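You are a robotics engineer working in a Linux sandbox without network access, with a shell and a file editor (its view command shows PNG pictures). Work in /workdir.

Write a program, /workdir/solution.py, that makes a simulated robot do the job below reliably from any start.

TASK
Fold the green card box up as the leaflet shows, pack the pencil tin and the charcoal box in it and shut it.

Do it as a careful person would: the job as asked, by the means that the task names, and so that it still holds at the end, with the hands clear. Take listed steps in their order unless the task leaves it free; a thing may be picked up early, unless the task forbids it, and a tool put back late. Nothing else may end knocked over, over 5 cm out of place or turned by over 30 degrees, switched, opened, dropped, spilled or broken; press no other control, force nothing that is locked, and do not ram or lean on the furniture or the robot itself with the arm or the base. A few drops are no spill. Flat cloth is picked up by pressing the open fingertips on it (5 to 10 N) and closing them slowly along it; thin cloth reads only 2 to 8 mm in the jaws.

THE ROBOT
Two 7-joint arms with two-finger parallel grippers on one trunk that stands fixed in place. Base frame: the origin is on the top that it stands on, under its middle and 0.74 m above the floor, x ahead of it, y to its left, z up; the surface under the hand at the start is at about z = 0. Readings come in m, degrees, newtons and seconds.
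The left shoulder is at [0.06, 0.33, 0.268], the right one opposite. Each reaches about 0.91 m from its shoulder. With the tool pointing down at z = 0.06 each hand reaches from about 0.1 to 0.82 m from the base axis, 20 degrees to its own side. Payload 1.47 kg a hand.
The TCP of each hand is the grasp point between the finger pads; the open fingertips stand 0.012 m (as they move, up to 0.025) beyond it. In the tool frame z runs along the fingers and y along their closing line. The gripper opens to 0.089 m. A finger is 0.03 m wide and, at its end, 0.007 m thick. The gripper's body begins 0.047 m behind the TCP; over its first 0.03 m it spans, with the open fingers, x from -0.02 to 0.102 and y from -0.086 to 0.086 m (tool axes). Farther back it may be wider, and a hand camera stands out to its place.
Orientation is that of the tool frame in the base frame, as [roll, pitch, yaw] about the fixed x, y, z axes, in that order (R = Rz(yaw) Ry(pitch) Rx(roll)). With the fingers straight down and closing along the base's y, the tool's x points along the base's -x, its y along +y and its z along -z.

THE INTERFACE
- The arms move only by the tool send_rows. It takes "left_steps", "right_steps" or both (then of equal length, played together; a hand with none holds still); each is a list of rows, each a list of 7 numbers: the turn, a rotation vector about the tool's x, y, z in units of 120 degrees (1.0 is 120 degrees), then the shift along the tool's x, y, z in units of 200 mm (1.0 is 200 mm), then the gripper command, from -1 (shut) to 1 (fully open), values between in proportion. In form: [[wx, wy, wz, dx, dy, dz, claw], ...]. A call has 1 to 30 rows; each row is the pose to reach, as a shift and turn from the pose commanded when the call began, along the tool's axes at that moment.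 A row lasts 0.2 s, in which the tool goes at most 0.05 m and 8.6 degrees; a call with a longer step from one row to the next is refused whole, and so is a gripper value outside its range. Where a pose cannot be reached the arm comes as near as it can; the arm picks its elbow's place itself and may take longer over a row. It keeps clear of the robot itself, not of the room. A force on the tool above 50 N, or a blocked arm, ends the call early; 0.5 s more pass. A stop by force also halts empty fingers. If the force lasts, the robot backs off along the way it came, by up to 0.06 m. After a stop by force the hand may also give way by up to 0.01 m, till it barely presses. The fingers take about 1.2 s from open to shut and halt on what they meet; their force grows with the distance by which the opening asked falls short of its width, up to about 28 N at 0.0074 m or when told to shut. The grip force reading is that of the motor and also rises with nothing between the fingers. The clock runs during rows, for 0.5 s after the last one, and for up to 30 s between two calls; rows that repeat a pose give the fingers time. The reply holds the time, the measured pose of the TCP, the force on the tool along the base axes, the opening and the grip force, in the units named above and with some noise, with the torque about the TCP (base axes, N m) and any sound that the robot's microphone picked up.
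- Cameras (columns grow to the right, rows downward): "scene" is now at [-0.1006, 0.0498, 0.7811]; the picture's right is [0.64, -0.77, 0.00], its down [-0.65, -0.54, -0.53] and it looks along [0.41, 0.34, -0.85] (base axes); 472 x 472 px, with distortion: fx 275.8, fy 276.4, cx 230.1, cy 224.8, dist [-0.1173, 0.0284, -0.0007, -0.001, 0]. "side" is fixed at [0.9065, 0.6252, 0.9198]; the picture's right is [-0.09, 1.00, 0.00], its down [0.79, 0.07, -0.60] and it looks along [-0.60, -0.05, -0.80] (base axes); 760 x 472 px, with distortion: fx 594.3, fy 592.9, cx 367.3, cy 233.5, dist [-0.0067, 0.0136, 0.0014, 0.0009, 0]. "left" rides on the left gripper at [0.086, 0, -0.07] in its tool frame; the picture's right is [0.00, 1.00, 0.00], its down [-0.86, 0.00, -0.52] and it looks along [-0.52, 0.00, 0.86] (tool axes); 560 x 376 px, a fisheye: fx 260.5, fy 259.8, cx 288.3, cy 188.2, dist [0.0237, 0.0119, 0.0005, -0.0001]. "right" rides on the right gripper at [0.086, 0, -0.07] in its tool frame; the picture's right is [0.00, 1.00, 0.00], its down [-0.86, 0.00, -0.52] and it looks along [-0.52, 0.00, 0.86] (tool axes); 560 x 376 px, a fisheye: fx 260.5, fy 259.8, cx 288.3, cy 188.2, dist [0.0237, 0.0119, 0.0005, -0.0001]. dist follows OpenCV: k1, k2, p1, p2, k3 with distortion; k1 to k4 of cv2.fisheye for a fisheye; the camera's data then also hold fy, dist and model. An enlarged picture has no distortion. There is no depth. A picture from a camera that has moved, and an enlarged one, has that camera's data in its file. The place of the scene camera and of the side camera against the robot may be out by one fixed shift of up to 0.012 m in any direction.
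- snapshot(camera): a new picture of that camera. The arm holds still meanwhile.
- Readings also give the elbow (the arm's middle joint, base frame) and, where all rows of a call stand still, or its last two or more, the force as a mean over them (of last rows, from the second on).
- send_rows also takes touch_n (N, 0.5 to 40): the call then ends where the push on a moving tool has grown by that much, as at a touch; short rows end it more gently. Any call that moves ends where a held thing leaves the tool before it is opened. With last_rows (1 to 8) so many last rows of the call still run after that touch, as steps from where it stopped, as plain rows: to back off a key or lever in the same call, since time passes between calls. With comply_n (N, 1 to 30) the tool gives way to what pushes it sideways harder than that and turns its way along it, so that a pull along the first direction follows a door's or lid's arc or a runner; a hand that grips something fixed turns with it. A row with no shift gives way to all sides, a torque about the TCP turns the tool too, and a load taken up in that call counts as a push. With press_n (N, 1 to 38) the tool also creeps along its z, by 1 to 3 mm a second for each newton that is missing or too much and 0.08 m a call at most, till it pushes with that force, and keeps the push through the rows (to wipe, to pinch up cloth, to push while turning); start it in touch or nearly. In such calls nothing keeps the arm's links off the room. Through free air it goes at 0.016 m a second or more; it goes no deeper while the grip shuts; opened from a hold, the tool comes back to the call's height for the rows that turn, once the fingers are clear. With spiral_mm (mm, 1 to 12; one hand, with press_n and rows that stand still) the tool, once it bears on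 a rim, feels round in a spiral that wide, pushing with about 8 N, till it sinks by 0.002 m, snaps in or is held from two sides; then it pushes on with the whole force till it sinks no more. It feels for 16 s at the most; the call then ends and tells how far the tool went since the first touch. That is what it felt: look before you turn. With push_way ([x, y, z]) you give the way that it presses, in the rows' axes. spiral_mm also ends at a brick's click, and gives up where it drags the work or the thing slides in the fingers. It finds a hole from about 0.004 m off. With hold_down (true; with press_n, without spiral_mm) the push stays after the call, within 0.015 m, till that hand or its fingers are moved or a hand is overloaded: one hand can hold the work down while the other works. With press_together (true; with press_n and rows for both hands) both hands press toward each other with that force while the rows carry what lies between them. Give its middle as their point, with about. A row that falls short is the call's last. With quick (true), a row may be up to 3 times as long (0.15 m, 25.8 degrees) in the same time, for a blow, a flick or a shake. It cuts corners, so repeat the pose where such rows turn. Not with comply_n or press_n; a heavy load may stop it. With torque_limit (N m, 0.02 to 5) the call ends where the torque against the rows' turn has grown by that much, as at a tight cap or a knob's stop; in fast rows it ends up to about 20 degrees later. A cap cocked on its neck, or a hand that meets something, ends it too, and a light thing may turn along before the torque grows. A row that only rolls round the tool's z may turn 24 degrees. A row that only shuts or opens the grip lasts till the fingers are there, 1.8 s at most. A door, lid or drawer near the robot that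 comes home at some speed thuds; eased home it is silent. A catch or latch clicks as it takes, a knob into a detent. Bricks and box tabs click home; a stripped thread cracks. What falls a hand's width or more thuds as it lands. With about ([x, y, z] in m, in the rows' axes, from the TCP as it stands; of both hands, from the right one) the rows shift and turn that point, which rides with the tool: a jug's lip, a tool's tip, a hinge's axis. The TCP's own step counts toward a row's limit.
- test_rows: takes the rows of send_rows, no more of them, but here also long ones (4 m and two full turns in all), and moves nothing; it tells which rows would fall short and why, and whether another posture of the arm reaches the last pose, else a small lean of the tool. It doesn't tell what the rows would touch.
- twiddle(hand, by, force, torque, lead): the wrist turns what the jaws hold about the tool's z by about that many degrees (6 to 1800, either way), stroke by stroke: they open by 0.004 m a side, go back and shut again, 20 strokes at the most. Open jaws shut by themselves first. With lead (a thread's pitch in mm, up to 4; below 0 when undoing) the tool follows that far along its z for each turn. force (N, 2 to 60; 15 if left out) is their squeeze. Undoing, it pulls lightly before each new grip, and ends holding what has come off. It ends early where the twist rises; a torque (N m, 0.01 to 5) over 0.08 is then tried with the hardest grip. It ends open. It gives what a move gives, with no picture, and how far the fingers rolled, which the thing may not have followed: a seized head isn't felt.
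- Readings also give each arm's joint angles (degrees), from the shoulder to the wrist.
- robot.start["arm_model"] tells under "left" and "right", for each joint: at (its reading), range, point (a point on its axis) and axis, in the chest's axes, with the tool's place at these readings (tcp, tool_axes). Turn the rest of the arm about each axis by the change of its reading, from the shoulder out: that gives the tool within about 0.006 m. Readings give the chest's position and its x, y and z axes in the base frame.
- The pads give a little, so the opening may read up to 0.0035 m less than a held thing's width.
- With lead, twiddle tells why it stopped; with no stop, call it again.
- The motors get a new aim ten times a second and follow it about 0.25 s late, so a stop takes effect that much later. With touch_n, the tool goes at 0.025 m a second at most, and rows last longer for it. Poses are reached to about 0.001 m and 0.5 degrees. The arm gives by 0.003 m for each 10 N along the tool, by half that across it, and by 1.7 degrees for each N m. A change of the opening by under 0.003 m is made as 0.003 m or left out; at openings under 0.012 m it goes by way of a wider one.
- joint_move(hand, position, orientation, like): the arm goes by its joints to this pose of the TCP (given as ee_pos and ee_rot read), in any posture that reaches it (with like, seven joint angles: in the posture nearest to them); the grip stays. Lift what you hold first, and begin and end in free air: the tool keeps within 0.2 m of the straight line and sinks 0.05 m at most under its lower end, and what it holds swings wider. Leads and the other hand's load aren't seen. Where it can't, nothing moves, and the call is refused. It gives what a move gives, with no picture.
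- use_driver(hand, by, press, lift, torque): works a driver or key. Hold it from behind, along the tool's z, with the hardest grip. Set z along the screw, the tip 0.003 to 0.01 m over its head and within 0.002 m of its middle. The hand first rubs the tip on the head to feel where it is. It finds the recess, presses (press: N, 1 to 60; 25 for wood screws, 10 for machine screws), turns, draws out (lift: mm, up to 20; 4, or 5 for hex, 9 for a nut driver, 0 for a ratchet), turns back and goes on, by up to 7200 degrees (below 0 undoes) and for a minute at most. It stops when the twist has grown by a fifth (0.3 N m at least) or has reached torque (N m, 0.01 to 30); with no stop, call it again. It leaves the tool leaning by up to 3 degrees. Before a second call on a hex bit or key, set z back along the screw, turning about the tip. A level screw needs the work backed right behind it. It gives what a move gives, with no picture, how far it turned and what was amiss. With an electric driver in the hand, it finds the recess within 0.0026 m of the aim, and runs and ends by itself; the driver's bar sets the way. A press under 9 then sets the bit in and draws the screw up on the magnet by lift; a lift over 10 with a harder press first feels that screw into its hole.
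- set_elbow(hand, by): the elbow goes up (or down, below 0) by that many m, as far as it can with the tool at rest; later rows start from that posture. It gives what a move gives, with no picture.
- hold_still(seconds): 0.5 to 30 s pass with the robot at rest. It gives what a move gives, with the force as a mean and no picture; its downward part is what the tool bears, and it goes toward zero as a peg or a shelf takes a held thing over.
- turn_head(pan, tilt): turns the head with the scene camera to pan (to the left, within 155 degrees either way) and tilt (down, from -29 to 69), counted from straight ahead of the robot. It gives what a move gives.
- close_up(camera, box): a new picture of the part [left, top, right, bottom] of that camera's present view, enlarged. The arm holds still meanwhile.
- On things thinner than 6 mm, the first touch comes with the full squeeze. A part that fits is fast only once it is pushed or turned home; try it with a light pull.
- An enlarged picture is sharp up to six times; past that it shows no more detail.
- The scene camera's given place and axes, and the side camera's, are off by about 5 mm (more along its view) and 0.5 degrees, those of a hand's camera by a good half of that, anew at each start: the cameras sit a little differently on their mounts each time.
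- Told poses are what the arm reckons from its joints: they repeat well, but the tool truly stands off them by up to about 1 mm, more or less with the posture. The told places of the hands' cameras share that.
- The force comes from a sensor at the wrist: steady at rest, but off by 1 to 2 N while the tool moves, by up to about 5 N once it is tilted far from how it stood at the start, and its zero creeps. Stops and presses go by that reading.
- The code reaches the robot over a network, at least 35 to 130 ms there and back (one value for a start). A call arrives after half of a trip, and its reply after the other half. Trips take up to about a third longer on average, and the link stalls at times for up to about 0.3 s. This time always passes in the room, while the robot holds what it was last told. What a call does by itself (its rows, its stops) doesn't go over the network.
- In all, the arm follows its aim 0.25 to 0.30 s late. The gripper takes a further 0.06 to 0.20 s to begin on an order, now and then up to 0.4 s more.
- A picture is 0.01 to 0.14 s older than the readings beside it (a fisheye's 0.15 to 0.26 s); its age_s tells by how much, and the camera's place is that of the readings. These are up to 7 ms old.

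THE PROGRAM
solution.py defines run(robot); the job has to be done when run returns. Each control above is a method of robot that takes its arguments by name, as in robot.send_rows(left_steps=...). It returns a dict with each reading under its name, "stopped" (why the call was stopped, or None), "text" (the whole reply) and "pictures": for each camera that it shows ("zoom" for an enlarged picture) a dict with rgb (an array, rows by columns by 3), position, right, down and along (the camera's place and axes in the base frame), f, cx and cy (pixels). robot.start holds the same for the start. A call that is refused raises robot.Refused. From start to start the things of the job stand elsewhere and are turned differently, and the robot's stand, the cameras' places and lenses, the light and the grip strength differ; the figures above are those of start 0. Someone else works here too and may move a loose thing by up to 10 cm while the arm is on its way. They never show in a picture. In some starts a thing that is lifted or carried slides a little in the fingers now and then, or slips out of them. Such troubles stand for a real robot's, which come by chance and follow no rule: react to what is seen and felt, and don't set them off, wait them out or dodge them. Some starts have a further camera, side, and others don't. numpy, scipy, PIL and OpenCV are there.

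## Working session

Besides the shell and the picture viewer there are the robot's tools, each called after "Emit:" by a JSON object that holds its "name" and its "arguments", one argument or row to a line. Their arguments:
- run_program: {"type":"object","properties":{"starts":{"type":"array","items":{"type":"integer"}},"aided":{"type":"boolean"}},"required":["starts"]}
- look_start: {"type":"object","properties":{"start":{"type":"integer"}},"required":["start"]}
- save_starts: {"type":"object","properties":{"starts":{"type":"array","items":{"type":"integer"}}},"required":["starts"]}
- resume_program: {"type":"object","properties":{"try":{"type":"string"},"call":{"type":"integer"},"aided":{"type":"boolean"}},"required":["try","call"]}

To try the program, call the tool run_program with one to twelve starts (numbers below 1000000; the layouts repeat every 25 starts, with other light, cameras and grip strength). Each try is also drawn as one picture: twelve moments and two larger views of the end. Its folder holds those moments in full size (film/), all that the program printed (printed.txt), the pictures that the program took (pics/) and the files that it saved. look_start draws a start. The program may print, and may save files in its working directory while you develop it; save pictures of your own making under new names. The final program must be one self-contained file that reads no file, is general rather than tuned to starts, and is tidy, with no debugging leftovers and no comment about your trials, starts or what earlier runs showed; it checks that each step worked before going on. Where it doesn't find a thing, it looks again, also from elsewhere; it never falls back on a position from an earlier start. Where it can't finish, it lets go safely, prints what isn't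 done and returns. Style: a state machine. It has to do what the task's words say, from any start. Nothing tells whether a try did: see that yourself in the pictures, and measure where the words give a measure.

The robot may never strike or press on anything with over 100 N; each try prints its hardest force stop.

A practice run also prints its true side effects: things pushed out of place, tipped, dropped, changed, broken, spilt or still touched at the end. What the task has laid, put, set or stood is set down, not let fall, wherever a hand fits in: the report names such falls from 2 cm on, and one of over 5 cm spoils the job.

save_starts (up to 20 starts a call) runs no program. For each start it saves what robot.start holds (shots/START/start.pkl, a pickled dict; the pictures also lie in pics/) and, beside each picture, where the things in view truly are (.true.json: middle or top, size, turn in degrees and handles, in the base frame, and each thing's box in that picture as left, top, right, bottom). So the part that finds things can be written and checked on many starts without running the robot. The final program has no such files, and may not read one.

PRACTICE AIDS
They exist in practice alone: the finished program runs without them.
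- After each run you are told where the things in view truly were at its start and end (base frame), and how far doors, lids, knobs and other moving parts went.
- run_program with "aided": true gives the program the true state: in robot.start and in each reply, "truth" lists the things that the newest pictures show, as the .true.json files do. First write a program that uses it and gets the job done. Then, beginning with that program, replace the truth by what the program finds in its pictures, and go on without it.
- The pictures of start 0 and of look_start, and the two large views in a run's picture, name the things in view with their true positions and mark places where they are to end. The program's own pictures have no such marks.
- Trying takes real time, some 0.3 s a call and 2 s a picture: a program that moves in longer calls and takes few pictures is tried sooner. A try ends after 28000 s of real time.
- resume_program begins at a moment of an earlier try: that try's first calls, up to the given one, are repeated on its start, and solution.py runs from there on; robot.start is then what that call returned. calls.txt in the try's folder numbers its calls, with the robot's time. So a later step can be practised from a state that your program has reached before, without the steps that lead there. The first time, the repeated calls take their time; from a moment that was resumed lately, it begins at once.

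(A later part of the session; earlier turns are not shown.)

```bash
cd /workdir; sed -n 1,300p src/60_skills.py
```

```text
# ---------------------------------------------------------------------------------- handiwork

HOLD_FORCE, DRAG_FORCE, EAR_FOLD, GRASP_Z = 26, 8, 162, 0.004
FOLDS = {"side": (152, 8, 4.5), "wing": (157, 8, 4.5), "flap": (112, 1, 16)}    # over-fold to, seconds there, hand's tilt


class Hands:
    """What the hands do to the box and to the loose things."""

    def __init__(self, arms, eyes):
        self.arms, self.eyes = arms, eyes
        self.station, self.planned = None, None
        self.holding, self.push_way, self.source = None, None, None
        self.follows, self.stroked, self.idle_force = 0.65, set(), None

    def box(self):
        return self.eyes.box()

    def begin(self, station):
        self.station, self.planned = station, self.box()

    def obstacle(self, room=0.01):
        """A loose thing that is in the way of the step in hand, or None."""
        others = {name: place for name, place in self.eyes.loose().items() if name != self.station.name or len(self.station.route) > 1}
        return next((name for name, place in others.items() if self.station.room_for(name, place[None])[0] < room), None)

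    def approach(self, hand, hover, then, within=FINE, views=4):
        """Takes the hand to hover(), a pose and opening by the box, and corrects it by a fresh look."""
        arms = self.arms
        for slack in (1.0, 0.15, 0.15):
            arms.travel(hand, *hover(), then)
            there = arms.aim[hand]
            self.eyes.look_at_box(within=within if slack == 1 else ROUGH, slack=slack, views=views)
            distance, angle = gap(self.box(), self.planned)
            if distance > 0.012 or angle > 4 or self.obstacle(0.003):
                raise Changed("something has been moved")
            if gap(there, arms.aim[hand])[0] < 0.005:
                return arms.move(hand, hover(), step=0.01)
        return arms.travel(hand, *hover(), then)

    # -- holding the card down

    def holds_for(self, station):
        return self.holding == (station.hands[STEADY], station.poses[0][0].tolist())

    def hold(self, station):
        arms, hand, M = self.arms, station.hands[STEADY], station.poses[0][0]
        if self.holding:
            return

        def at(z):
            return self.box() @ shift(z=z) @ M

        self.approach(hand, lambda: (at(0.09), 0), [at(0.004)], ROUGH)
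        if arms.move(hand, at(0.012), step=0.005, touch_n=6):
            raise Failed("something is in the holding hand's way")
        arms.move(hand, at(0.004), step=0.003)
        fingers = at(0)[:3, 2]
        self.push_way = unit(-UP - 0.35 * unit(fingers * [1, 1, 0]))
        arms.busy, self.holding = hand, (hand, M.tolist())
        force = HOLD_FORCE * min(1, (0.8 / norm((at(0)[:3, 3] - SHOULDER[hand])[:2])) ** 2.5)
        arms.move(hand, pause=10, press_n=force, hold_down=True, push_way=(at(0)[:3, :3].T @ self.push_way).tolist())
        if arms.force(hand)[2] < HOLD_FORCE / 2:
            raise Failed("the holding hand doesn't bear on the card")
        self.eyes.tie(hand)

    def release(self):
        """Tells whether a hand was holding the card down."""
        if not self.holding:
            return False
        arms, hand = self.arms, self.holding[0]
        path = pose(p=np.linspace(0, 0.08, 3)[:, None] * UP - 0.018 * self.push_way) @ arms.pose(hand)
        arms.make_room(hand, path, 0)
        self.eyes.tie(None)
        self.holding, arms.busy, arms.aim[hand] = None, None, arms.pose(hand)
        arms.move(hand, *path, step=0.02)
        arms.arrive(hand, 0.003)
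        return True

    # -- folding

    def land(self, hand, at, then, within=FINE):
        """Sets the fingertips on the table and tells at what height they met it; at(z) is the pose for a height."""
        arms = self.arms
        self.approach(hand, lambda: at(0.085), then, within)
        if arms.move(hand, at(0.025), at(0.007), step=0.005, touch_n=5):
            raise Failed("the fingers came down on something")
        arms.arrive(hand)
        self.idle_force = arms.force(hand)
        arms.move(hand, at(-0.004), step=0.003, touch_n=1.5)
        height = arms.aim[hand][2, 3] - at(0)[0][2, 3]
        if height > 0.0026 and self.station.name not in self.stroked:
            raise Failed("the fingers came down on the card")
        return height if height < 0.0026 else 0.001

    def bears(self, hand, crease, most):
        """Whether a lifted panel pushes back on the finger. From now on it may not lie flat."""
        self.stroked.add(self.station.name)
        return 1.2 < (self.arms.force(hand) - self.idle_force) @ (self.box() @ crease)[:3, 0] < most

    def fold(self, station):
        """Lifts a panel by its edge, folds it well past upright so that the crease takes a set, and lets it spring back."""
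        arms, hand, name, need = self.arms, station.hands[WORKING], station.name, station.stage.needs[1]
        goal, seconds, last_tilt = FOLDS[name.split()[-1]]
        crease, outline = PANELS[name][1:]
        first, last = apply(np.linalg.inv(crease), need.points[:2])
        length, crease = apply(np.linalg.inv(crease), outline)[:, 0].max(), crease @ shift(y=first[1])
        R, slide, width = crease[:3, :3].T @ station.turns[1], last[1] - first[1], need.width
        finger, radius = np.sign(R[0, 1]), (length + CARD) * sin(39) + 0.001

        def at(u, z, v=0.0, tilt=4.5):
            return self.box() @ crease @ tip(ry(tilt) @ R, (u, v, z), width, finger), width

        def lifting(angle):
            return at(length * cos(angle) - 0.0015 * sin(angle) - 0.011, table + (length + CARD) * sin(angle))

        def over(angle):
            return at(radius * cos(angle) + 0.0015 * sin(angle), table + 0.0015 + radius * sin(angle) - 0.0015 * cos(angle),
                      np.interp(angle, [85, 115], [0, slide]), last_tilt)

        def stand_up():
            """Tells whether the finger jammed on the way."""
            return arms.move(hand, at(0.002, table + radius, tilt=last_tilt), step=0.005, turn=3, pause=1, touch_n=7)

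        def folded():
            u, _, z = apply(np.linalg.inv(self.box() @ crease) @ arms.pose(hand), [tip_offset(arms.width(hand), finger)])[0]
            return np.degrees(np.arctan2(z - table - 0.0015, u) + np.arcsin(0.0015 / np.hypot(u, z)))

        if self.eyes.angles[name] < 45:
            table = self.land(hand, lambda z: at(length + 0.012, z), self.box() @ station.poses[1])
            for top in (30, 39, 39, 39, 39):
                arms.move(hand, at(length + 0.002, table), at(length - 0.0055, table), *map(lifting, np.linspace(0, top, 9)), pause=3)
                if self.bears(hand, crease, 9.5) and top > 35 and not stand_up():
                    break
                arms.move(hand, at(length + 0.008, table + length * sin(top)), at(length + 0.008, table + 0.0005), pause=1)
            else:
                raise Failed(f"the {name} doesn't come up")
        else:
            table, outside = 0.0007, length * cos(self.eyes.angles[name]) + 0.016
            self.approach(hand, lambda: at(outside, 0.085), self.box() @ station.poses[1])
            arms.move(hand, at(outside, table + radius), step=0.01)
            if stand_up():
                raise Failed(f"the {name} doesn't give way")
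        angle = goal
        arms.move(hand, *map(over, np.linspace(90, angle, 9)[1:]), step=0.02, pause=1)
        while folded() < goal - 1 and angle < goal + 20:
            angle += min(8, 1.2 * (goal - folded()))
            arms.move(hand, over(angle), pause=2)
        arms.wait(seconds)
        arms.move(hand, *map(over, np.arange(angle - 15, 114, -15)),
                  *[at(u, z, slide, last_tilt) for u, z in ((0, radius), (0.012, radius), (0.025, 0.085))], step=0.02)

    def ear(self, station):
        """Sweeps an ear round its upright crease with the shut fingers, then sets its side wall upright again."""
        arms, hand, R = self.arms, station.hands[WORKING], station.turns[1]
        s, end = np.sign(station.stage.needs[1].points[0, :2])

        def at(angle, off=0.0015, z=0.01):
            along, outward = np.array([-s * sin(angle), end * cos(angle), 0]), np.array([s * cos(angle), end * sin(angle), 0])
            corner = np.clip(4 * R.T @ outward, -1, 1) * [0.015, 0.012, 0]
            return self.box() @ tip(R, np.array([s * 0.0865, end * 0.0782, z]) + 0.042 * along + off * outward + R @ corner)

        def beside(x, z):
            return self.box() @ tip(R, (s * (x + (0.015 if abs(R[0, 0]) > 0.5 else 0.012)), end * 0.05, z))

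        start = np.clip(self.eyes.angles[station.name] + 3, -25, 55)
        self.approach(hand, lambda: (at(start, 0.022, 0.075), 0), self.box() @ station.poses[1])
        if arms.move(hand, at(start, 0.022), step=0.005, touch_n=5):
            raise Failed("the fingers came down on something")
        arms.move(hand, *map(at, np.linspace(start, 90, 8)), *map(at, np.linspace(90, EAR_FOLD, 8)[1:]))
        arms.wait(5)
        arms.move(hand, *map(at, np.linspace(EAR_FOLD, 70, 6)[1:]), at(70, z=0.075), beside(0.11, 0.075), beside(0.11, 0.035))
        arms.move(hand, beside(0.085, 0.035), step=0.01, pause=1)
        arms.move(hand, beside(0.11, 0.035), beside(0.11, 0.085), step=0.02)

    def front_wall(self, station):
        """Stands the front wall up, rolls its top and the inner wall over the ears, and presses the tabs into their slots."""
        arms, hand, crease = self.arms, station.hands[WORKING], PANELS["front wall"][1]
        R, length = crease[:3, :3].T @ station.turns[1], 0.1025
        outer = np.sign(R[0, 1])

        def at(u, z, tilt=6.5, width=0.04, finger=outer):
            return self.box() @ crease @ tip(ry(tilt) @ R, (u, 0, z), width, finger), width

        def arc(hinge, radius, angles):
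            return [at(hinge + radius * cos(a) - 0.0015 * sin(a), table + (radius + 0.002) * sin(a)) for a in angles]

        def top(angle, depth=0.0):
            return at(-0.002 - 0.021 * sin(angle) + (0.002 - depth) * cos(angle),
                      0.0507 + 0.021 * cos(angle) + (0.002 - depth) * sin(angle), 2)

        def inner(u, z, tilt=0.0, width=0.028):
            return at(u, z, tilt, width, -outer)

        def rolling(angle):
            u, z = -0.0066 - 0.041 * cos(angle) - 0.0005 * sin(angle), 0.0515 - 0.041 * sin(angle) + 0.0005 * cos(angle)
            across = np.array([0.002 - u, z - np.interp(angle, [10, 68], [0.025, 0.0135])])
            return inner(u, z, heading(across), norm(across))

        if self.eyes.angles["front wall"] < 25:
            table = self.land(hand, lambda z: at(length + 0.012, z), self.box() @ station.poses[1])
            for _ in range(3):
                enter = [at(u, table) for u in (length + 0.002, length - 0.0055, length - 0.011)]
                arms.move(hand, *enter, *arc(0.0525, 0.039, np.linspace(0, 48, 11)), pause=1)
                arms.move(hand, at(length + 0.008, table + 0.029), at(length + 0.008, table + 0.0005), pause=1)
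                arms.move(hand, *enter, *arc(0, length - 0.013, np.r_[0, np.linspace(0, 45, 12)]), pause=3)
                if self.bears(hand, crease, 8):
                    break
                arms.move(hand, at(length + 0.008, 0.065), at(length + 0.008, table + 0.0005), pause=1)
            else:
                raise Failed("the front wall doesn't come up")
            arms.move(hand, at(0.045, 0.045), at(0.025, 0.042), at(0.002, 0.046), step=0.008, pause=15)
            arms.move(hand, at(0.002, 0.058), at(0, 0.071), *[top(a, 0.007) for a in np.linspace(0, 75, 13)[1:]])
            arms.wait(8)
            arms.move(hand, *map(top, (60, 30, 0)), at(0.04, 0.085), at(0.08, 0.085), inner(0.055, 0.085, 38, 0.054), pause=1)
        else:
            self.approach(hand, lambda: inner(0.08, 0.1, 38, 0.054), self.box() @ station.poses[1])
            arms.move(hand, inner(0.055, 0.085, 38, 0.054))
        path = ((0.02, 0.084), (-0.005, 0.082), (-0.027, 0.074), (-0.042, 0.06))
        arms.move(hand, *[inner(u, z, 38, 0.054) for u, z in path], step=0.008, pause=1)
        arms.move(hand, *map(rolling, (10, 25, 40, 55)), step=0.004, turn=4, pause=1)
        arms.move(hand, inner(-0.022, 0.012), inner(-0.0235, 0.0048), step=0.004, pause=1)
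        for _ in range(4):
            arms.move(hand, inner(-0.006, 0.0075, width=0), pause=1)
            pinched = arms.grip(hand, 0)
            if pinched < 0.0125:
                break
            arms.move(hand, inner(-pinched - 0.001, 0.0075, width=pinched + 0.007), pause=3)
        arms.move(hand, inner(-0.018, 0.007, width=0.032), pause=1)
        arms.move(hand, inner(-0.018, 0.085, width=0.032), step=0.02)
        if pinched > 0.0125:
            raise Failed("the inner wall doesn't come home")
        arms.move(hand, inner(-0.008, 0.075, width=0), inner(-0.008, 0.06, width=0), pause=1)
        arms.move(hand, inner(-0.008, 0.05, width=0), step=0.003, touch_n=2)
        arms.move(hand, pause=20, press_n=15)
        arms.lift(hand, 0.11)

    def back_wall(self, station):
        """One hand tips the tray, the other reaches under the lid and carries it up and over to set the back wall's crease."""
        arms, (steady, hand) = self.arms, station.hands
        grip = tip(station.turns[0], (0, FRONT_WALL_Y, 0.03))

        def at(y, z):
            return self.box() @ tip(station.turns[1], (0, y, z))

        self.take_wall(steady, grip, self.box() @ station.poses[0])
        self.approach(hand, lambda: (at(0.36, 0.1), 0), self.box() @ station.poses[1], ROUGH)
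        held = arms.aim[steady]
        self.eyes.tie(None)
        arms.move(steady, shift(z=0.002) @ self.box() @ about(rx(12), (0, -0.083, 0)) @ np.linalg.inv(self.box()) @ held, turn=3)
        if arms.move(hand, at(0.36, 0.015), step=0.005, touch_n=5):
            raise Failed("the fingers came down on something")
        arms.move(hand, at(0.268, 0.015), step=0.025, pause=1)
        arms.move(steady, held, turn=3, pause=1)
        path = ((0.268, 0.03), (0.262, 0.055), (0.245, 0.085), (0.22, 0.11), (0.19, 0.13), (0.165, 0.135),
                (0.16, 0.1), (0.145, 0.06), (0.135, 0.03), (0.115, 0.033), (0.1, 0.038), (0.085, 0.04))
        arms.move(hand, *[at(y, z) for y, z in path], step=0.01)
        arms.wait(8)
        arms.move(hand, at(0.13, 0.04), at(0.18, 0.06), at(0.22, 0.08), at(0.26, 0.12), step=0.02)
        self.leave_wall(steady)

    def lid(self, station):
        """One hand swings the lid over and down; the other backs the box, then tucks the flap in behind the front wall."""
        arms, (steady, hand) = self.arms, station.hands
        wall, lid = self.eyes.angles["back wall"], self.eyes.angles["lid"]

        def face(y, z, tilt):
            return self.box() @ tip(leaning(90, tilt, 180), (0, y, z), x=-0.015)

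        def on_lid(wall, lid, along, off=0.008):
            way, out = np.array([0, cos(wall + lid), sin(wall + lid)]), np.array([0, sin(wall + lid), -cos(wall + lid)])
            hinge = np.array([0, 0.0815 + 0.0494 * cos(wall), 0.0015 + 0.0494 * sin(wall)])
            return self.box() @ tip(station.turns[1], hinge + along * way + off * out)

        def swing(*path):
            steps = [q for a, b in zip(path, path[1:]) for q in np.linspace(a, b, 5)[1:]]
            arms.move(hand, *[on_lid(*q) for q in steps], step=0.02, pause=1)

        self.approach(steady, lambda: (face(-0.12, 0.11, 25), 0), self.box() @ station.poses[0])
        if arms.move(steady, face(-0.11, 0.04, 25), step=0.005, touch_n=5):
            raise Failed("the fingers came down on something")
        arms.busy = steady
        self.approach(hand, lambda: (on_lid(wall - 3, lid - 7, 0.1, 0.03), 0), self.box() @ station.poses[1], ROUGH, views=0)
        arms.move(steady, face(-0.084, 0.04, 25), step=0.01)
        swing((wall - 3, lid - 7, 0.085), (max(wall, 60), max(lid, 22), 0.08), (max(wall, 78), max(lid, 22), 0.075),
              (90, max(lid, 22), 0.07), (90, max(lid, 40), 0.064), (90, 55, 0.06), (90, 65, 0.058), (90, 73, 0.058))
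        arms.move(steady, face(-0.1, 0.04, 25), face(-0.1, 0.058, 10), step=0.01)
        arms.move(steady, face(-0.068, 0.058, 10), step=0.003, pause=1)
        swing((90, 73, 0.058), (90, 78, 0.059), (90, 83, 0.06), (90, 88, 0.061), (90, 92, 0.062))
        arms.move(steady, face(-0.11, 0.06, 10), step=0.01)
        swing((90, 92, 0.062), (90, 97, 0.064), (90, 102, 0.066))
        arms.wait(3)
        arms.lift(hand, 0.15, step=0.01)
        arms.lift(steady, 0.13)
        arms.busy = None

    # -- moving the box

    def take_wall(self, hand, grip, then):
        arms = self.arms
```

```bash
cd /workdir; sed -n 300,480p src/60_skills.py
```

```text
        arms = self.arms
        self.approach(hand, lambda: (shift(z=0.06) @ self.box() @ grip, 0.035), then, ROUGH)
        if arms.move(hand, self.box() @ grip, step=0.005, touch_n=4):
            raise Failed("the fingers came down on the wall")
        arms.busy = hand
        if not 0.0005 < arms.grip(hand, 0) < 0.013:
            raise Failed("the fingers don't hold the wall")
        self.eyes.tie(hand)

    def leave_wall(self, hand):
        self.eyes.tie(None)
        self.arms.busy = None
        self.arms.grip(hand, 0.035)
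        self.arms.lift(hand, 0.12)

    def slide(self, route):
        """Takes the box by a wall and slides it along the route, as far as one grip reaches."""
        def reached(choice):
            free = self.arms.room.fit(choice[0], flat(route) @ choice[1], 0.035)[2]
            count = np.argmin(np.r_[free > 0, False])
            return count, min(free[:count].min(initial=1), ENOUGH), self.eyes.knows_camera(choice[0])

        hand, grip = max(itertools.product(HANDS, wall_grips(self.eyes.angles)), key=reached)
        route = route[:reached((hand, grip))[0]]
        if len(route) < 2:
            raise Failed("no grip takes the box along its way")
        self.take_wall(hand, grip, flat(route) @ grip)
        card = apply(flat(route[::2]), card_points(self.eyes.angles, 0.05)).reshape(-1, 3)
        if apart(self.arms.balls(OTHER[hand]), (card, 0.0)) < 0.03:
            self.arms.give_way(OTHER[hand], (card, 0.0))
        self.arms.make_room(hand, flat(route) @ grip, 0.035)
        self.arms.move(hand, *flat(route[1:]) @ grip, step=0.015, turn=4, pause=1)
        self.leave_wall(hand)
        self.eyes.place = route[-1]

    def nudge(self, goal):
        """Turns the flat blank as the goal lies by pushing its edge, if a hand can, and tells whether one did."""
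        arms, room, options = self.arms, self.arms.room, []
        turn, card = wrap(goal[2] - self.eyes.place[2]), card_points(self.eyes.angles, 0.05)
        for (edge, pivot, sign), part in itertools.product(edge_pushes(), (1, 0.5)):
            motion = about(rz(np.linspace(0, part * turn, 5)), pivot)
            places = place_of(self.box() @ motion)
            left = card_room(room, card, rectangle(0.15, 0.15), places)
            for hand, camera in itertools.product(HANDS, range(0, 360, 90) if sign * turn > 0 else []):
                stroke = motion @ edge @ tip(down(camera), (-0.007 if camera % 180 else -0.015, 0, 0))
                poses = self.box() @ np.array([pose(p=-0.012 * edge[:3, 0]) @ stroke[0], *stroke])
                free = min(room.fit(hand, np.vstack([poses, shift(z=HOVER) @ poses[[0, -1]]]), 0)[2].min(),
                           room.on_table(poses[:, :3, 3]).min() - 0.01, left[2:].min() - 0.005, AMPLE)
                options.append((cramped(free) + norm(places[-1, :2] - goal[:2]) + 0.1 * (part < 1), hand, np.linalg.inv(self.box()) @ poses, motion[-1]))
        cost, hand, stroke, motion = min(options, key=lambda option: option[0])
        if np.isinf(cost):
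            return False
        table = self.land(hand, lambda z: (self.box() @ shift(z=z) @ stroke[0], 0), self.box() @ stroke, ROUGH)
        arms.move(hand, *self.box() @ shift(z=table + 0.0003) @ stroke, step=0.005, pause=1)
        arms.lift(hand, 0.12)
        self.eyes.place = place_of(self.box() @ motion)
        self.eyes.look_at_box(slack=4)
        return True

    def drag(self, goal):
        """Draws the flat blank toward the goal with the open fingertips; it follows them only in part."""
        arms, origin = self.arms, self.eyes.place
        for part in (1, 0.6, 0.3):
            wanted = part * (goal - origin) * [1, 1, 0]
            stroke = wanted / self.follows
            spots = apply(self.box(), DRAG_SPOTS) - np.clip(stroke - wanted, -0.04, 0.04) / 2 * (abs(DRAG_SPOTS[:, 1:2]) < 0.11)
            spots = spots[np.minimum(arms.room.on_table(spots), arms.room.on_table(spots + stroke)) > 0.04]
            strokes = np.array([[tip(down(camera), spot + s * stroke + z * UP, 0.06) for s in (0, 0.5, 1) for z in (0, HOVER)]
                                for spot in spots for camera in range(0, 360, 30)])
            free = np.array([arms.room.fit(hand, strokes, 0.06)[2].min(-1) for hand in HANDS]).T
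            if free.max() > ENOUGH * (part - 0.3):
                break
        else:
            raise Failed("no hand can draw the blank along its way")
        best, which = np.unravel_index(np.argmax(np.minimum(free, AMPLE)), free.shape)
        hand, start = HANDS[which], strokes[best, 0]
        self.approach(hand, lambda: (shift(z=0.08) @ start, 0.06), strokes[best], ROUGH)
        arms.move(hand, shift(z=0.03) @ start, step=0.02)
        arms.move(hand, shift(z=-0.004) @ start, step=0.004, touch_n=2)
        if arms.aim[hand][2, 3] > start[2, 3] + 0.006:
            raise Failed("the fingers came down on something")
        arms.move(hand, pause=8, press_n=DRAG_FORCE)
        arms.move(hand, pose(p=stroke) @ arms.aim[hand], step=0.005, pause=1, press_n=DRAG_FORCE)
        arms.lift(hand, 0.12)
        self.eyes.place = origin + wanted
        self.eyes.look_at_box(slack=3)
        if norm(stroke) > 0.03:
            self.follows = np.clip(dot(self.eyes.place - origin, stroke) / dot(stroke, stroke), 0.5, 0.9)

    # -- the loose things

    def grasp_room(self, name, hand, grasps, places):
        """For each place of the thing and each grasp, the room that the hand has."""
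        poses = flat(places)[:, None] @ grasps
        centres, radii, free = self.arms.room.fit(hand, poses, ITEMS[name][1] + 0.024)
        return np.minimum(free, apart(some((centres, radii), LOWER_BALLS), (self.eyes.solid_points(name, 0.008, 0.012), -0.003)))

    def pick(self, name, hand, grasp):
        """Takes the thing up by this grasp, a pose in its own frame."""
        arms, eyes, width, planned = self.arms, self.eyes, ITEMS[name][1], self.eyes.items[name]
        arms.travel(hand, shift(z=0.09) @ flat(planned) @ grasp, 0.08, [flat(planned) @ grasp])
        shots = [eyes.shot(hand)]
        if not eyes.spot_item(name, shots, planned):
            eyes.find_item(name, shots)
            raise Changed(f"the {name} has been moved")
        distance, angle = gap(flat(planned), flat(eyes.items[name]))
        if distance > 0.02 or angle > 15 or self.grasp_room(name, hand, grasp[None], eyes.items[name][None]).max() < 0:
            raise Changed(f"the {name} has been moved")
        M = flat(eyes.items[name]) @ grasp
        arms.move(hand, (shift(z=0.06) @ M, width + 0.024), step=0.015)
        if arms.move(hand, M, step=0.005, touch_n=4) and arms.aim[hand][2, 3] > M[2, 3] + 0.006:
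            raise Failed(f"the fingers came down on the {name}")
        if not -0.005 < arms.grip(hand, 0) - width < 0.0015:
            raise Failed(f"the fingers don't hold the {name}")
        arms.loaded, self.source = hand, (name, M)
        eyes.taken.add(name)
        arms.move(hand, shift(z=0.04) @ M, step=0.015)

    def set_down(self, name, M):
        """Lowers the thing in hand to that pose of the hand, and lets go of it once it lies there."""
        arms, hand, width = self.arms, self.arms.loaded, ITEMS[name][1]
        above = arms.aim[hand][2, 3]
        if arms.width(hand) < width - 0.006:
            raise Failed(f"the {name} is no longer in the fingers")
        arms.move(hand, shift(z=-0.008) @ M, step=0.004, touch_n=3)
        if 0.005 < arms.aim[hand][2, 3] - M[2, 3] < 0.03:
            arms.move(hand, pause=15, press_n=8)
        if arms.aim[hand][2, 3] - M[2, 3] > 0.014:
            raise Failed(f"the {name} came down on something")
        arms.loaded = None
        arms.grip(hand, width + 0.012)
        arms.lift(hand, above + 0.02)
        arms.grip(hand, 0.08)

    def put(self, name, M, place):
        """Sets the thing in hand down on the table at a place; M is the hand's pose there."""
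        self.arms.travel(self.arms.loaded, shift(z=0.04) @ M, 0, [M])
        self.set_down(name, M)
        self.eyes.items[name] = place
        self.eyes.taken.discard(name)

    def put_in_box(self, name, M):
        """Sets the thing in hand down in the box, where M is the hand's pose, and looks whether it lies in its place."""
        hand, eyes = self.arms.loaded, self.eyes

        def at(z):
            return shift(z=z) @ self.box() @ M

        self.approach(hand, lambda: (at(0.07), 0), [at(0)], ROUGH)
        self.set_down(name, at(0))
        eyes.items[name] = place = place_of(self.box() @ shift(y=PACKED_Y[name]))
        shots = [eyes.shot(hand)]
        if not eyes.spot_item(name, shots, place):
            eyes.find_item(name, shots)
        corners = apply(np.linalg.inv(flat(place)) @ flat(eyes.items[name]), rectangle(*ITEMS[name][:2]))
        if (abs(corners).max(0) > (0.088, ITEMS[name][1] / 2 + 0.016, 1)).any():
            raise Failed(f"the {name} doesn't lie in its place")

    def unload(self):
        """Takes a thing that is still in the fingers back to where it came from; one that is lost counts as loose again."""
        arms, hand, (name, M) = self.arms, self.arms.loaded, self.source
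        place = self.eyes.items[name]
        if arms.width(hand) > ITEMS[name][1] - 0.006:
            arms.aim[hand] = arms.pose(hand)
            arms.lift(hand, 0.1)
            return self.put(name, M, place)
        arms.loaded = None
        self.eyes.taken.discard(name)
        self.eyes.items[name] = place_of(arms.pose(hand))
        arms.lift(hand, 0.16)
        arms.grip(hand, 0.08)
        return self.eyes.find_item(name, [self.eyes.shot(hand)])


def item_grasps(name, tilts):
    """Grasps across the thing's width, in its own frame, the plainest first."""
    return np.array([tip(ry(tilt) @ down(camera), (x, 0, GRASP_Z + 0.015 * sin(abs(tilt))), ITEMS[name][1])
                     for tilt in tilts for x in (0, 0.02, -0.02) for camera in (0, 180)])
```

```bash
cd /workdir; cat src/55_eyes.py; cat dev.py; cat lg.sh fakes.sh stub_res.py
```

```text
# ---------------------------------------------------------------------------------- keeping track

TABLE_DEPTH = 0.75
ROUGH, FINE = 0.004, 0.0013


def page_points(scale, spacing=0.03):
    return rim(LEAFLET.mean(0) + (LEAFLET - LEAFLET.mean(0)) * scale, spacing)[0]


def item_shape(name):
    length, width, height = ITEMS[name]
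    on = [rim(rectangle(length - inset, width - inset, z), spacing)[0]
          for inset, z, spacing in ((0.008, height, 0.014), (0.008, 0.005, 0.035), (0.028, height, 0.01))]
    return np.vstack(on), rim(rectangle(length + 0.026, width + 0.026, height / 2), 0.02)[0]


def card_shape(angles):
    edge = np.nonzero(OUTLINE.cut & (OUTLINE.points[:, 2] == 0))[0][::4]
    beside = OUTLINE.points[edge] + 0.012 * OUTLINE.outward[edge]
    return card_points(angles, 0.08, inset=0.004), beside[(OUTLINE.panel_at(beside) < 0) & (max(angles.values()) < 10)]


def near_edge(shots):
    """A pose on the table's edge behind the robot, with y across the table."""
    def step(lines):
        strips = [[(x, side * y, 0) for x in np.arange(-0.9, 0.9, 0.04) for y in (0.008, 0.025)] for side in (1, -1)]
        table, floor = (sum(shot.evidence("table", apply(flat(lines), strip)) for shot in shots) for strip in strips)
        return (np.maximum(table, 0) * np.maximum(-floor, 0)).sum(-1)

    lines = np.array([place_of(flat((0, 0, yaw)) @ shift(y=-back)) for yaw in range(-180, 1, 2) for back in np.arange(0.05, 0.5, 0.01)])
    lines = lines[apply(np.linalg.inv(flat(lines)), list(SHOULDER.values()))[..., 1].min(-1) > 0.04]
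    scores = in_parts(step, lines, 300)
    return flat(lines[scores > 0.97 * scores.max()].mean(0)) if scores.max() > 6 else None


def table_places(table, step, turns):
    places = np.array([(x, y, 0) for x in np.arange(-0.4, 1, step) for y in np.arange(-1, 1, step)])
    across = coordinates(np.linalg.inv(table), places)[1]
    places = places[(across > 0) & (across < TABLE_DEPTH) & (norm(places) < 1.05)]
    return np.vstack([places + [0, 0, yaw] for yaw in turns])


def page_border(shots, places, widths=(0.003, 0.006)):
    """For each place of the leaflet, how much of its page's border the pictures show there."""
    points, along = rim(LEAFLET, 0.015)
    outward = np.cross(along, unit(np.cross(*np.diff(LEAFLET[:3], axis=0))))
    inside, outside = (np.array([shot.evidence("leaflet", apply(flat(places), points + side * width * outward))
                                 for shot in shots for width in widths]) for side in (-1, 1))
    return (np.maximum(inside, 0) * np.maximum(-outside, 0)).sum(0).mean(-1) / len(widths)


def fit_page(shots, place, reach=(0.03, 5)):
    """The leaflet's place near this one that suits the pictures best, and how much of its border they show."""
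    for step in ((0.015, 5), (0.005, 1.5), (0.0015, 0.5)):
        places = grid(place, reach, step)
        scores = in_parts(lambda part: page_border(shots, part, np.array([0.5, 1]) * (step[0] + 0.004)), places, 500)
        place, reach = places[np.argmax(scores)], step
    return place, scores.max()


def find_leaflet(scenes, closer, table):
    """The leaflet's place, or None: a white page on the table that faces the robot and has green pictures on it."""
    places = table_places(table, 0.04, range(0, 360, 15))
    places = places[(Room.to_robot(apply(flat(places), page_points(1, 0.1))).min(-1) > 0.03) & (dot(flat(places)[:, :3, 1], places * [1, 1, 0]) > 0)]
    shape = np.vstack([page_points(scale, 0.05) for scale in (0.94, 0.75, 0.5)]), page_points(1.1)
    pictures, found = np.vstack([page_points(scale, 0.015) for scale in np.arange(0.1, 0.9, 0.1)]), []
    for place, white in locate(scenes, "leaflet", shape, places, (0.04, 15), 6):
        place, border = fit_page(scenes, place, (0.045, 10))
        if 0.04 < max((shot.evidence("card", apply(flat(place), pictures)) > 0).mean() for shot in scenes) < 0.5:
            found.append((place, border + 0.3 * white + fit_page(closer, place)[1]))
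    place, score = max(found, key=lambda entry: entry[1], default=(None, 0))
    return place if score > 0.65 else None


class Eyes:
    """What is known of the box and the loose things, and the looks that keep it up to date."""

    def __init__(self, arms):
        self.arms, arms.clutter = arms, self.solid_points
        self.place, self.angles, self.items = None, dict.fromkeys(PANELS, 0.0), {}
        self.mounts, self.covariance = np.zeros(12), np.diag(SPREADS ** 2)
        self.taken, self.tied, self.page = set(), None, None

    def box(self):
        """The box's pose; while a hand holds it, it goes where that hand goes."""
        if not self.tied:
            return flat(self.place)
        hand, position = self.tied
        return flat(self.place + (self.arms.pose(hand)[:3, 3] - position) * [1, 1, 0])

    def tie(self, hand):
        if self.place is not None:
            self.place = place_of(self.box())
        self.tied = (hand, self.arms.pose(hand)[:3, 3]) if hand else None

    def state(self):
        return np.r_[place_of(self.box()), list(self.angles.values()), self.mounts]

    def knows_camera(self, hand):
        return np.diag(self.covariance)[MOUNT[hand]][3:].max() < 0.0015 ** 2

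    def loose(self):
        return {name: place for name, place in self.items.items() if name not in self.taken}

    def solid_points(self, without=None, above=-1.0, spacing=0.03):
        points = [np.array([[9.0, 0, 0.05]])]
        if self.place is not None:
            points.append(apply(self.box(), card_points(self.angles, spacing)))
        points += [apply(flat(place), rim(rectangle(*ITEMS[name]), 0.02)[0]) for name, place in self.loose().items() if name != without]
        return np.vstack([part[part[:, 2] > above] for part in points])

    # -- taking pictures

    def robot_balls(self):
        """Balls that cover the robot and its load."""
        sets = [fixed_balls(), *map(self.arms.balls, HANDS)]
        if self.arms.loaded:
            sets.append((apply(self.arms.pose(self.arms.loaded), LOAD), np.full(len(LOAD), LOAD_RADIUS)))
        return joined(*sets)

    def with_leaflet(self, balls):
        if not self.arms.room:
            return balls
        page = apply(self.arms.room.leaflet, np.vstack([page_points(scale) for scale in (0.9, 0.7, 0.5, 0.3, 0.1)]))
        return joined(balls, (page, np.full(len(page), 0.024)))

    def shot(self, camera):
        shot = Shot(self.arms.call("snapshot", camera=camera)["pictures"][camera], self.robot_balls(), camera if camera in HANDS else None)
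        shot.balls, shot.camera = self.with_leaflet(shot.robot), camera_of(shot, np.r_[np.zeros(ANGLES.stop), self.mounts])
        return shot

    def sight(self, M, points, screens):
        """From 0 to 1, how well the camera of a hand at this pose sees the points."""
        camera = M @ HAND_CAMERA
        x, y, z = coordinates(np.linalg.inv(camera), points)
        seen = (abs(np.arctan2(x, z)) < 0.95) & (abs(np.arctan2(y, z)) < 0.66) & ~hidden(camera[:3, 3], points, screens)
        return (seen * np.minimum(1, 0.2 / norm(points - camera[:3, 3])) ** 0.5).mean()

    def glance(self, points):
        """Pictures from the hands that see something of the points from where they are."""
        return [self.shot(hand) for hand in HANDS if self.sight(self.arms.pose(hand), points, self.with_leaflet(self.robot_balls())) > 0.12]

    def view(self, points, earlier=()):
        """Takes a free hand to where its camera sees the points well, and otherwise than in the earlier shots."""
        arms, options, count, random = self.arms, [], 400, self.arms.random
        middle, size = points.mean(0), norm(points - points.mean(0)).max()
        for hand in (hand for hand in HANDS if hand != arms.busy):
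            width, other = arms.opening[hand], arms.balls(OTHER[hand])
            lean = np.maximum(0, random.uniform(-40, 40, count))
            R = rz(heading(middle - SHOULDER[hand])) @ ry(-lean) @ down(random.uniform(-140, 140, count) * cos(2 * lean))
            aims = middle + random.normal(0, 0.05, (count, 3)) * [1, 1, 0]
            distance = random.uniform(0.18, 0.3 + size, (count, 1))
            poses = pose(R, aims - distance * (R @ HAND_CAMERA[:3, 2]) - R @ HAND_CAMERA[:3, 3])
            poses = poses[(poses[:, 2, 3] > 0.1) & (poses[:, 2, 3] < TRAVEL_Z)]
            free = arms.clearance(hand, poses, width, self.solid_points(), other if arms.busy else None)
            for M in poses[(free > MARGINS + 0.005).all(-1)]:
                mine = posture(hand, M, width)[:2]
                worth = self.sight(M, points, joined(fixed_balls(), other, mine)) - 0.3 * (apart(mine, other) < MARGINS[-1])
                worth += 0.2 * (self.knows_camera(hand) or any(shot.hand == hand for shot in earlier))
                worth += 0.005 * min([70] + [gap(shot.told, M @ HAND_CAMERA)[1] for shot in earlier if shot.hand])
                options.append((worth - 0.004 * rows_between(polar(hand, arms.aim[hand]), polar(hand, M)), hand, M))
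        for _, hand, M in sorted(options, key=lambda option: -option[0])[:20:5]:
            try:
                arms.travel(hand, M, arms.opening[hand])
                return self.shot(hand)
            except Cramped:
                continue
        raise Failed("no hand finds a place to look from")

    # -- finding things

    def survey(self):
        """Finds the table's edge, the leaflet and the blank with the head's camera, then looks closely at all things."""
        arms, shots = self.arms, [self.shot(camera) for camera in (*HANDS, "scene")]
        pan, tilt = arms.reading["head pan, tilt"]
        for turn in (35, -35, 70, -70, None):
            table = near_edge(shots[2:])
            leaflet = None if table is None else find_leaflet(shots[2:], shots[:2], table)
            if leaflet is not None:
                break
            if turn is None:
                raise Failed("the table and the leaflet are not to be seen")
            arms.call("turn_head", pan=float(np.clip(pan + turn, -150, 150)), tilt=float(min(tilt, 60)))
            shots.append(self.shot("scene"))
        arms.room = Room(table, TABLE_DEPTH, flat(leaflet))
        for shot in shots:
            shot.balls = self.with_leaflet(shot.robot)
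        self.page = fit_page(shots[-1:], leaflet)[0]
        self.place_leaflet(shots[:2])
        self.place = locate(shots, "card", card_shape(self.angles), table_places(table, 0.04, range(0, 360, 15)), (0.04, 15), 6)[0][0]
        arms.room.covers(apply(self.box(), rectangle(0.27, 0.37)))
        self.spot_items(shots)
        shots += self.look_at_box(within=0.0008, shots=shots[:2])
        if not self.place_leaflet([shot for shot in dict.fromkeys(shots) if shot.hand]):
            self.place_leaflet([self.view(apply(arms.room.leaflet, page_points(1)))])
        for name in ITEMS:
            if name not in self.items:
                self.find_item(name, shots)

    def place_leaflet(self, shots):
        """Tells whether these pictures from the hands show the leaflet well, and takes its place from them."""
        place, shown = fit_page(shots, place_of(self.arms.room.leaflet))
        if shown > 0.3:
            self.arms.room.leaflet = flat(place)
        return shown > 0.3

    def watch_leaflet(self):
        """Takes note of it if the head's camera no longer sees the leaflet where it did."""
        room, shots = self.arms.room, [self.shot("scene")]
        place, shown = fit_page(shots, self.page, (0.105, 30))
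        if shown > max(0.2, 0.1 + page_border(shots, self.page)):
            room.leaflet, self.page = flat(place) @ np.linalg.inv(flat(self.page)) @ room.leaflet, place

    def track(self, shots, worked, slack):
        """Fits the box to the pictures: from where it should be, else from wherever nearby there is green in its shape."""
        def fit_from(state, slack, loose=(), **options):
            doubt = np.zeros(len(SPREADS))
            doubt[PLACE], doubt[ANGLES], doubt[[CREASE[name] for name in loose]] = slack * SPREADS[PLACE], SPREADS[ANGLES], 5
            return Fit(shots, state, self.covariance + np.diag(doubt ** 2), **options)

        state, creases = self.state(), sets_of(worked)[0] if worked else []
        loose = creases[:1] if worked == "front wall" else creases
        fit = fit_from(state, slack, loose)
        if not fit.sure() or fit.spreads[:2].max() > ROUGH or fit.found.mean() < 0.72:
            places = np.vstack([grid(state[PLACE] + [0, 0, turn], (0.14, 40), (0.02, 10)) for turn in (0, 180)[:1 + (state[ANGLES].max() < 10)]])
            for place, _ in locate(shots, "card", card_shape(self.angles), places, (0.02, 10), 2):
                other = fit_from(np.r_[place, state[PLACE.stop:]], slack + 1, loose)
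                fit = other if other.score > fit.score + 8 else fit
        if worked:
            for start in (fit.state, state):
                other = fit_from(swing(shots, start, worked), slack, creases, reaches=(9, 6, 4, 3, 3))
                fit = other if other.score > fit.score + 6 else fit
                if norm(fit.state[:2] - state[:2]) < 0.005:
                    break
        return fit

    def look_at_box(self, worked=None, within=ROUGH, slack=1.0, shots=None, views=4):
        """Finds the box to within that distance, and the angles of the creases that were worked on. Returns its shots.
        Without further views it only makes the best of what the hands see from where they are."""
        for attempt in range(views + 1):
            points = apply(self.box(), np.vstack([card_points(self.angles, 0.06), card_points(self.angles, 0.008, [worked or "floor"])]))
            shots = shots + [self.view(points, shots)] if attempt else shots or self.glance(points)
            if not shots:
                continue
            fit = self.track(shots, worked, slack)
            if not fit.sure() and attempt and len(shots) > 1 and (last := self.track(shots[-1:], worked, slack)).sure():
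                fit, shots = last, shots[-1:]
            if not fit.sure():
                continue
            self.tie(self.tied and self.tied[0])
            self.place = fit.state[PLACE]
            shown = not worked or (fit.spreads[CREASE[worked]] < 2.5 and fit.count(worked)[0] > max(3, fit.count(worked)[1])
                                   and abs(fit.state[CREASE[worked]] - self.angles[worked]) < 15)
            self.angles.update({name: fit.state[CREASE[name]] for name in (sets_of(worked)[0] if worked else [])})
            if fit.spreads[:2].max() < within and fit.spreads[2] < 500 * within and shown or attempt > 2:
                self.mounts, self.covariance = fit.state[ANGLES.stop:], fit.covariance.copy()
                self.covariance[ANGLES] = self.covariance[:, ANGLES] = 0
                self.spot_items(shots)
                return shots
        if views:
            raise Failed("the box is not to be seen")
        return shots

    def spot_items(self, shots):
        """Takes note of the loose things that these pictures show."""
        for name in ITEMS:
            if name not in self.taken:
                self.spot_item(name, shots, self.items.get(name), 0.72, 0.72)

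    def spot_item(self, name, shots, near=None, least=0.52, least_there=0.05):
        """Tells whether one of the pictures shows the thing, near that place or anywhere, and takes note of it.
        Right at that place a lesser likeness will do, as glare may wash out a part of it."""
        room, found = self.arms.room, []
        places = table_places(np.linalg.inv(room.table), 0.02, range(0, 180, 30)) if near is None else grid(near, (0.14, 90), (0.02, 30))
        places = places[(room.to_leaflet(places * [1, 1, 0]) > 0.015) & (room.to_robot(places * [1, 1, 0]) > 0.01)]
        for shot in shots:
            eye = shot.camera[:3, 3]
            if len(steep := places[norm(places[:, :2] - eye[:2]) < 1.6 * eye[2]]):
                place, score = locate([shot], name, item_shape(name), steep, (0.02, 30), 3)[0]
                there = near is not None and np.less(gap(flat(place), flat(near)), (0.015, 12)).all()
                if score > (least_there if there else least):
                    found.append((score - 0.3 * norm(eye - place * [1, 1, 0]), place))
        if found:
            self.items[name] = max(found, key=lambda entry: entry[0])[1]
            room.covers(apply(flat(self.items[name]), rectangle(*ITEMS[name][:2])))
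        return bool(found)

    def find_item(self, name, shots):
        """Looks for a thing all over the table, each time at the nearest part that the pictures haven't shown."""
        room, last = self.arms.room, self.items.get(name, self.place) * [1, 1, 0]
        spots = table_places(np.linalg.inv(room.table), 0.03, [0])
        spots = spots[(room.to_furniture(spots) > 0.03) & (room.to_robot(spots) > 0.02)]
        for _ in range(7):
            if self.spot_item(name, shots):
                return
            shown = sum(shot.evidence("anything", spots) * np.minimum(1, 0.3 / norm(spots - shot.camera[:3, 3])) ** 2 for shot in shots)
            spot = spots[np.argmin(norm(spots - last) + 0.5 * np.minimum(shown, 2))]
            shots = shots + [self.view(spots[norm(spots - spot) < 0.12], shots)]
        raise Failed(f"the {name} is not to be seen")

"""development wrapper: logging, aided eyes, pickles for resuming"""
import sys,os,pickle,time,inspect,traceback
sys.path.insert(0,'/workdir')
import numpy as np, sol
from sol import *
from geo import boxpose
np.set_printoptions(precision=3,suppress=True,linewidth=250)
TH={}; N=[0]; JOB=[None]; T0=time.time()
NAME={'lid flap':'flap','right lid wing':'right wing','left lid wing':'left wing'}
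def note(r):
    for t in r.get('truth') or []: TH[t['name'].replace('green card box ','')]=t
def true_angles(): return {NAME.get(n,n):t['now'] for n,t in TH.items() if 'now' in t}
def true_place():
    c,a=boxpose(TH); y=TH['green card box']['yaw']; a=np.degrees(a)
    return np.array([*c,y+np.clip(wrap(a-y),-.5,.5)])
def pl(t): return np.array([*t['centre'][:2],t['yaw']])
ab=lambda n:''.join(w[0] for w in n.split()).upper()
last={}
def changed():
    out=[]
    for n,v in sorted(true_angles().items()):
        if abs(v-last.get(n,0))>0.9: out.append(f'{ab(n)}={v:.0f}'); last[n]=v
    return ' '.join(out)
def st(p): return f"({p[0]*1000:.0f},{p[1]*1000:.0f},{p[2]:.1f})"
_call=Arms.call
def call(self,control,**k):
    r=_call(self,control,**k); N[0]+=1; note(r)
    fr=[f for f in inspect.stack(0) if f.filename.endswith('sol.py')]
    who=[f for f in fr if f.function not in('call','move','wait','grip','lift','follow','arrive','shot','straighten','glance','<listcomp>')]
    tag='<'.join(f.function for f in who[:2])+f':{who[0].lineno}' if who else ''
    h=[x for x in HANDS if x+'_steps' in k]; s=f"  {N[0]} t={self.reading['time']:.0f} {control[:4]} {tag}"
    if h: LAST[0]=h[0]
    h=LAST[0]; j=JOB[0]
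    if j and j.eyes.place is not None and control in('send_rows','hold_still'):
        Bi=np.linalg.inv(j.eyes.box()); M=self.pose(h); w=self.width(h); t=apply(Bi@M,[tip_offset(w)])[0]*1000
        el=norm(posture(h,M,w)[0]-self.balls(h)[0]).max()*1000
        s+=f" {h[0]} tip={np.round(t,1)} F={np.round(Bi[:3,:3]@self.force(h),1)} w={w*1000:.1f}"+(f" el={el:.0f}" if el>40 else '')
        if self.busy and self.busy!=h: s+=f" O={np.round(Bi[:3,:3]@self.force(self.busy)).astype(int)}"
    if TH: s+=' '+changed()
    for kk in r:
        if 'out of reach' in kk or kk=='heard': s+=f' !!{kk[:12]} {str(r[kk])[:70]}'
    if r.get('stopped') and 'as much as' not in r['stopped']: s+=' STOP '+r['stopped'][11:90]
    print(s); return r
LAST=['left']
Arms.call=call
_shot=Eyes.shot
def shot(self,camera):
    s=_shot(self,camera); s.n=N[0]; return s
Eyes.shot=shot
_track=Eyes.track
def track(self,shots,worked,slack):
    t=time.process_time(); before=(self.state(),self.covariance.copy()); fit=_track(self,shots,worked,slack)
    pickle.dump(dict(shots=[(s.n,s.picture,s.balls,s.hand) for s in shots],prior=before,worked=worked,slack=slack,truth=dict(TH),fit=fit.state),open(f'trk_{N[0]:03d}_{len(shots)}.pkl','wb'))
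    print(f"  {N[0]} trk {''.join((s.hand or 's')[0] for s in shots)} {st(fit.state)} n={fit.found.sum()} f={fit.found.mean():.2f} sd={fit.spreads[:2].max()*1000:.1f},{fit.spreads[2]:.2f}",*[f"{ab(w)}={fit.state[CREASE[w]]:.0f}~{fit.spreads[CREASE[w]]:.1f}{tuple(map(int,fit.count(w)))}" for w in (sol.sets_of(worked)[0][:2] if worked else [])],f"{time.process_time()-t:.0f}s")
    return fit
Eyes.track=track
_look=Eyes.look_at_box
def look(self,*a,**k):
    r=_look(self,*a,**k)
    if TH:
        d=place_of(np.linalg.inv(flat(true_place()))@self.box()); ta=true_angles()
        print(f"  {N[0]} ERR {st(d)}",*[f"{ab(n)}{self.angles[n]-v:+.0f}" for n,v in ta.items() if abs(self.angles[n]-v)>3.5],*[n[0]+st(ierr(self,n)) for n in self.loose() if n in TH and norm(ierr(self,n)[:2])>.005])
    return r
Eyes.look_at_box=look
def ierr(e,n):
    d=place_of(np.linalg.inv(flat(pl(TH[n])))@flat(e.items[n])); d[2]=(d[2]+90)%180-90; return d
_spot=Eyes.spot_item
def spot(self,name,shots,near=None,*a):
    r=_spot(self,name,shots,near,*a)
    if inspect.stack(0)[1].function!='spot_items':
        pickle.dump(dict(shots=[(s.n,s.picture,s.balls,s.hand,s.camera) for s in shots],name=name,near=near,truth=dict(TH)),open(f'itm_{N[0]:03d}.pkl','wb'))
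        print(f"  {N[0]} item {name[0]} {st(self.items[name]) if r else 'none'}",*(['ERR',st(ierr(self,name)),f"z={TH[name]['centre'][2]*1000:.0f} tilt={TH[name].get('tilt')}"] if r and name in TH else []))
    return r
Eyes.spot_item=spot
LF=[]
_watch=Eyes.watch_leaflet
def watch(self):
    before=self.page; _watch(self)
    if 'leaflet' in TH:
        t=pl(TH['leaflet']); moved=not LF or (t!=LF[-1]).any(); LF.append(t); L=lambda a,b:st(place_of(np.linalg.inv(flat(a))@flat(b)))
        if moved or before is not self.page: print(f"# LEAFLET {N[0]} moved {L(LF[0],t)} err {L(t,place_of(self.arms.room.leaflet))}",'updated'*(before is not self.page))
    elif before is not self.page: print('# LEAFLET updated',N[0],st(self.page-before))
Eyes.watch_leaflet=watch
def dump(job,state):
    a=job.arms; keepers=(a.robot,a.reading); a.robot=None; a.reading={k:v for k,v in a.reading.items() if k!='pictures'}
    pickle.dump((job,state.__name__,N[0],dict(TH)),open(f'job_{N[0]:03d}.pkl','wb')); a.robot,a.reading=keepers
def main(robot,eyes=None,resume=None,until=None,tries=None,hook=None):
    note(robot.start)
    if eyes: sol.Eyes=eyes
    if tries: sol.TRIES=tries
    if resume:
        job,name,N[0],th=pickle.load(open(resume,'rb')); TH.update({**th,**TH}); job.arms.robot=robot; state=getattr(job,name)
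    else: job=Job(robot); state=job.survey
    JOB[0]=job
    if hook: state=hook(job) or state
    while state:
        name=state.__name__; S=job.hands.station
        if name=='choose': dump(job,state)
        elif S and name in('crease','pack','shift_box','clear'):
            print(f"# {N[0]} t={job.arms.reading['time']:.0f} {name} {job.hands.obstacle() or ''} [{S.name}] v{[x.needs[0].points[0].tolist() for x in STAGES[S.name]].index(S.stage.needs[0].points[0].tolist())} by {S.hands[1]} room={S.room*1000:.0f} at {st(place_of(job.eyes.box()))}"+(f" -> {st(S.place)}" if len(S.route)>1 else ''))
        if until and until in job.done: break
        try:
            state=state()
            if name=='check': print('# OK',S.name,round(job.eyes.angles[S.name]),*(['true',round(true_angles().get(S.name,-1))] if TH else []))
        except Failed as f:
            print(f'# TROUBLE at {N[0]} in {name}:',f); state=job.after(f)
        except Exception:
            print('# CRASH',traceback.format_exc()[-900:]); break
    print('# END missing',sum(job.remaining(),[]),f"t={job.arms.reading['time']:.0f} calls={N[0]} wall={time.time()-T0:.0f} cpu={time.process_time():.0f}",*(['leaflet',st(LF[-1]-LF[0])] if LF else []))
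def quiet(robot,**k):
    """full log to a file, only the headlines to the report"""
    import io,contextlib
    with open('log.txt','w',buffering=1) as f, contextlib.redirect_stdout(f): main(robot,**k)
    L=[l.strip() for l in open('log.txt') if l.startswith(('# TROUBLE','# END','# CRASH'))]
    print('\n'.join(x[:120] for x in L[-4:]))
#!/bin/bash
# lg.sh run from to : calls of a log; lg.sh run : headlines
if [ -z "$2" ]; then grep '^#' /workdir/runs/$1/log.txt | sed 's/ room=/ r/; s/^# //' | cut -c1-130; else awk -v a=$2 -v b=$3 '{n=($1=="#")?last:$1; last=n; if(n>=a&&n<=b) print}' /workdir/runs/$1/log.txt | sed 's/  */ /g; s/ send / /; s/<crease//; s/\[ /[/g; s/ \]/]/g' | cut -c1-${4:-150}; fi
#!/bin/bash
# fakes.sh layouts... : run on the kinematic stand-in, two at a time
cd /workdir; export OMP_NUM_THREADS=1 OPENBLAS_NUM_THREADS=1
echo $@ | tr ' ' '\n' | xargs -P2 -I{} sh -c 'timeout 2500 python fake.py {} > /tmp/f{}.txt 2>&1'
for n in $@; do echo "== $n" $(grep -c '^# [0-9]' /tmp/f$n.txt) states; grep -E '^# (TROUBLE|CRASH|END)' /tmp/f$n.txt | cut -c1-110; done
import sys; sys.path.insert(0,'/workdir'); import dev
def run(robot): dev.quiet(robot,resume='/workdir/runs/PKL',until=UNTIL)
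```

```bash
cd /workdir; ls runs/082_start125/job_* runs/082_start130/job_* | tr '\n' ' ' | sed 's#runs/082_start##g'; echo; grep -n "front wall\|Trouble" runs/082_start125/printed.txt | head -30 | cut -c1-200
```

```text
125/job_023.pkl 125/job_035.pkl 125/job_070.pkl 125/job_093.pkl 125/job_099.pkl 125/job_124.pkl 125/job_132.pkl 125/job_152.pkl 125/job_182.pkl 125/job_192.pkl 125/job_226.pkl 125/job_242.pkl 125/job_248.pkl 125/job_265.pkl 125/job_317.pkl 125/job_355.pkl 125/job_396.pkl 125/job_438.pkl 125/job_477.pkl 130/job_011.pkl 130/job_030.pkl 130/job_040.pkl 130/job_049.pkl 130/job_085.pkl 130/job_097.pkl 130/job_107.pkl 130/job_123.pkl 130/job_153.pkl 130/job_172.pkl 130/job_191.pkl 130/job_201.pkl 130/job_211.pkl 130/job_234.pkl 130/job_252.pkl 130/job_285.pkl 130/job_306.pkl 130/job_330.pkl 130/job_354.pkl 130/job_367.pkl 130/job_380.pkl 130/job_392.pkl 130/job_423.pkl 130/job_434.pkl 130/job_448.pkl 130/job_484.pkl 130/job_490.pkl 130/job_499.pkl 130/job_514.pkl 130/job_539.pkl 130/job_553.pkl 130/job_559.pkl 130/job_586.pkl 130/job_592.pkl 130/job_605.pkl 130/job_631.pkl 130/job_637.pkl 130/job_650.pkl 130/job_688.pkl 130/job_721.pkl 130/job_755.pkl 130/job_773.pkl 130/job_812.pkl 130/job_844.pkl 130/job_876.pkl 
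4:# END missing ['front wall', 'right wing', 'left wing', 'flap', 'back wall', 'pencil tin', 'charcoal box', 'lid'] t=798 
```

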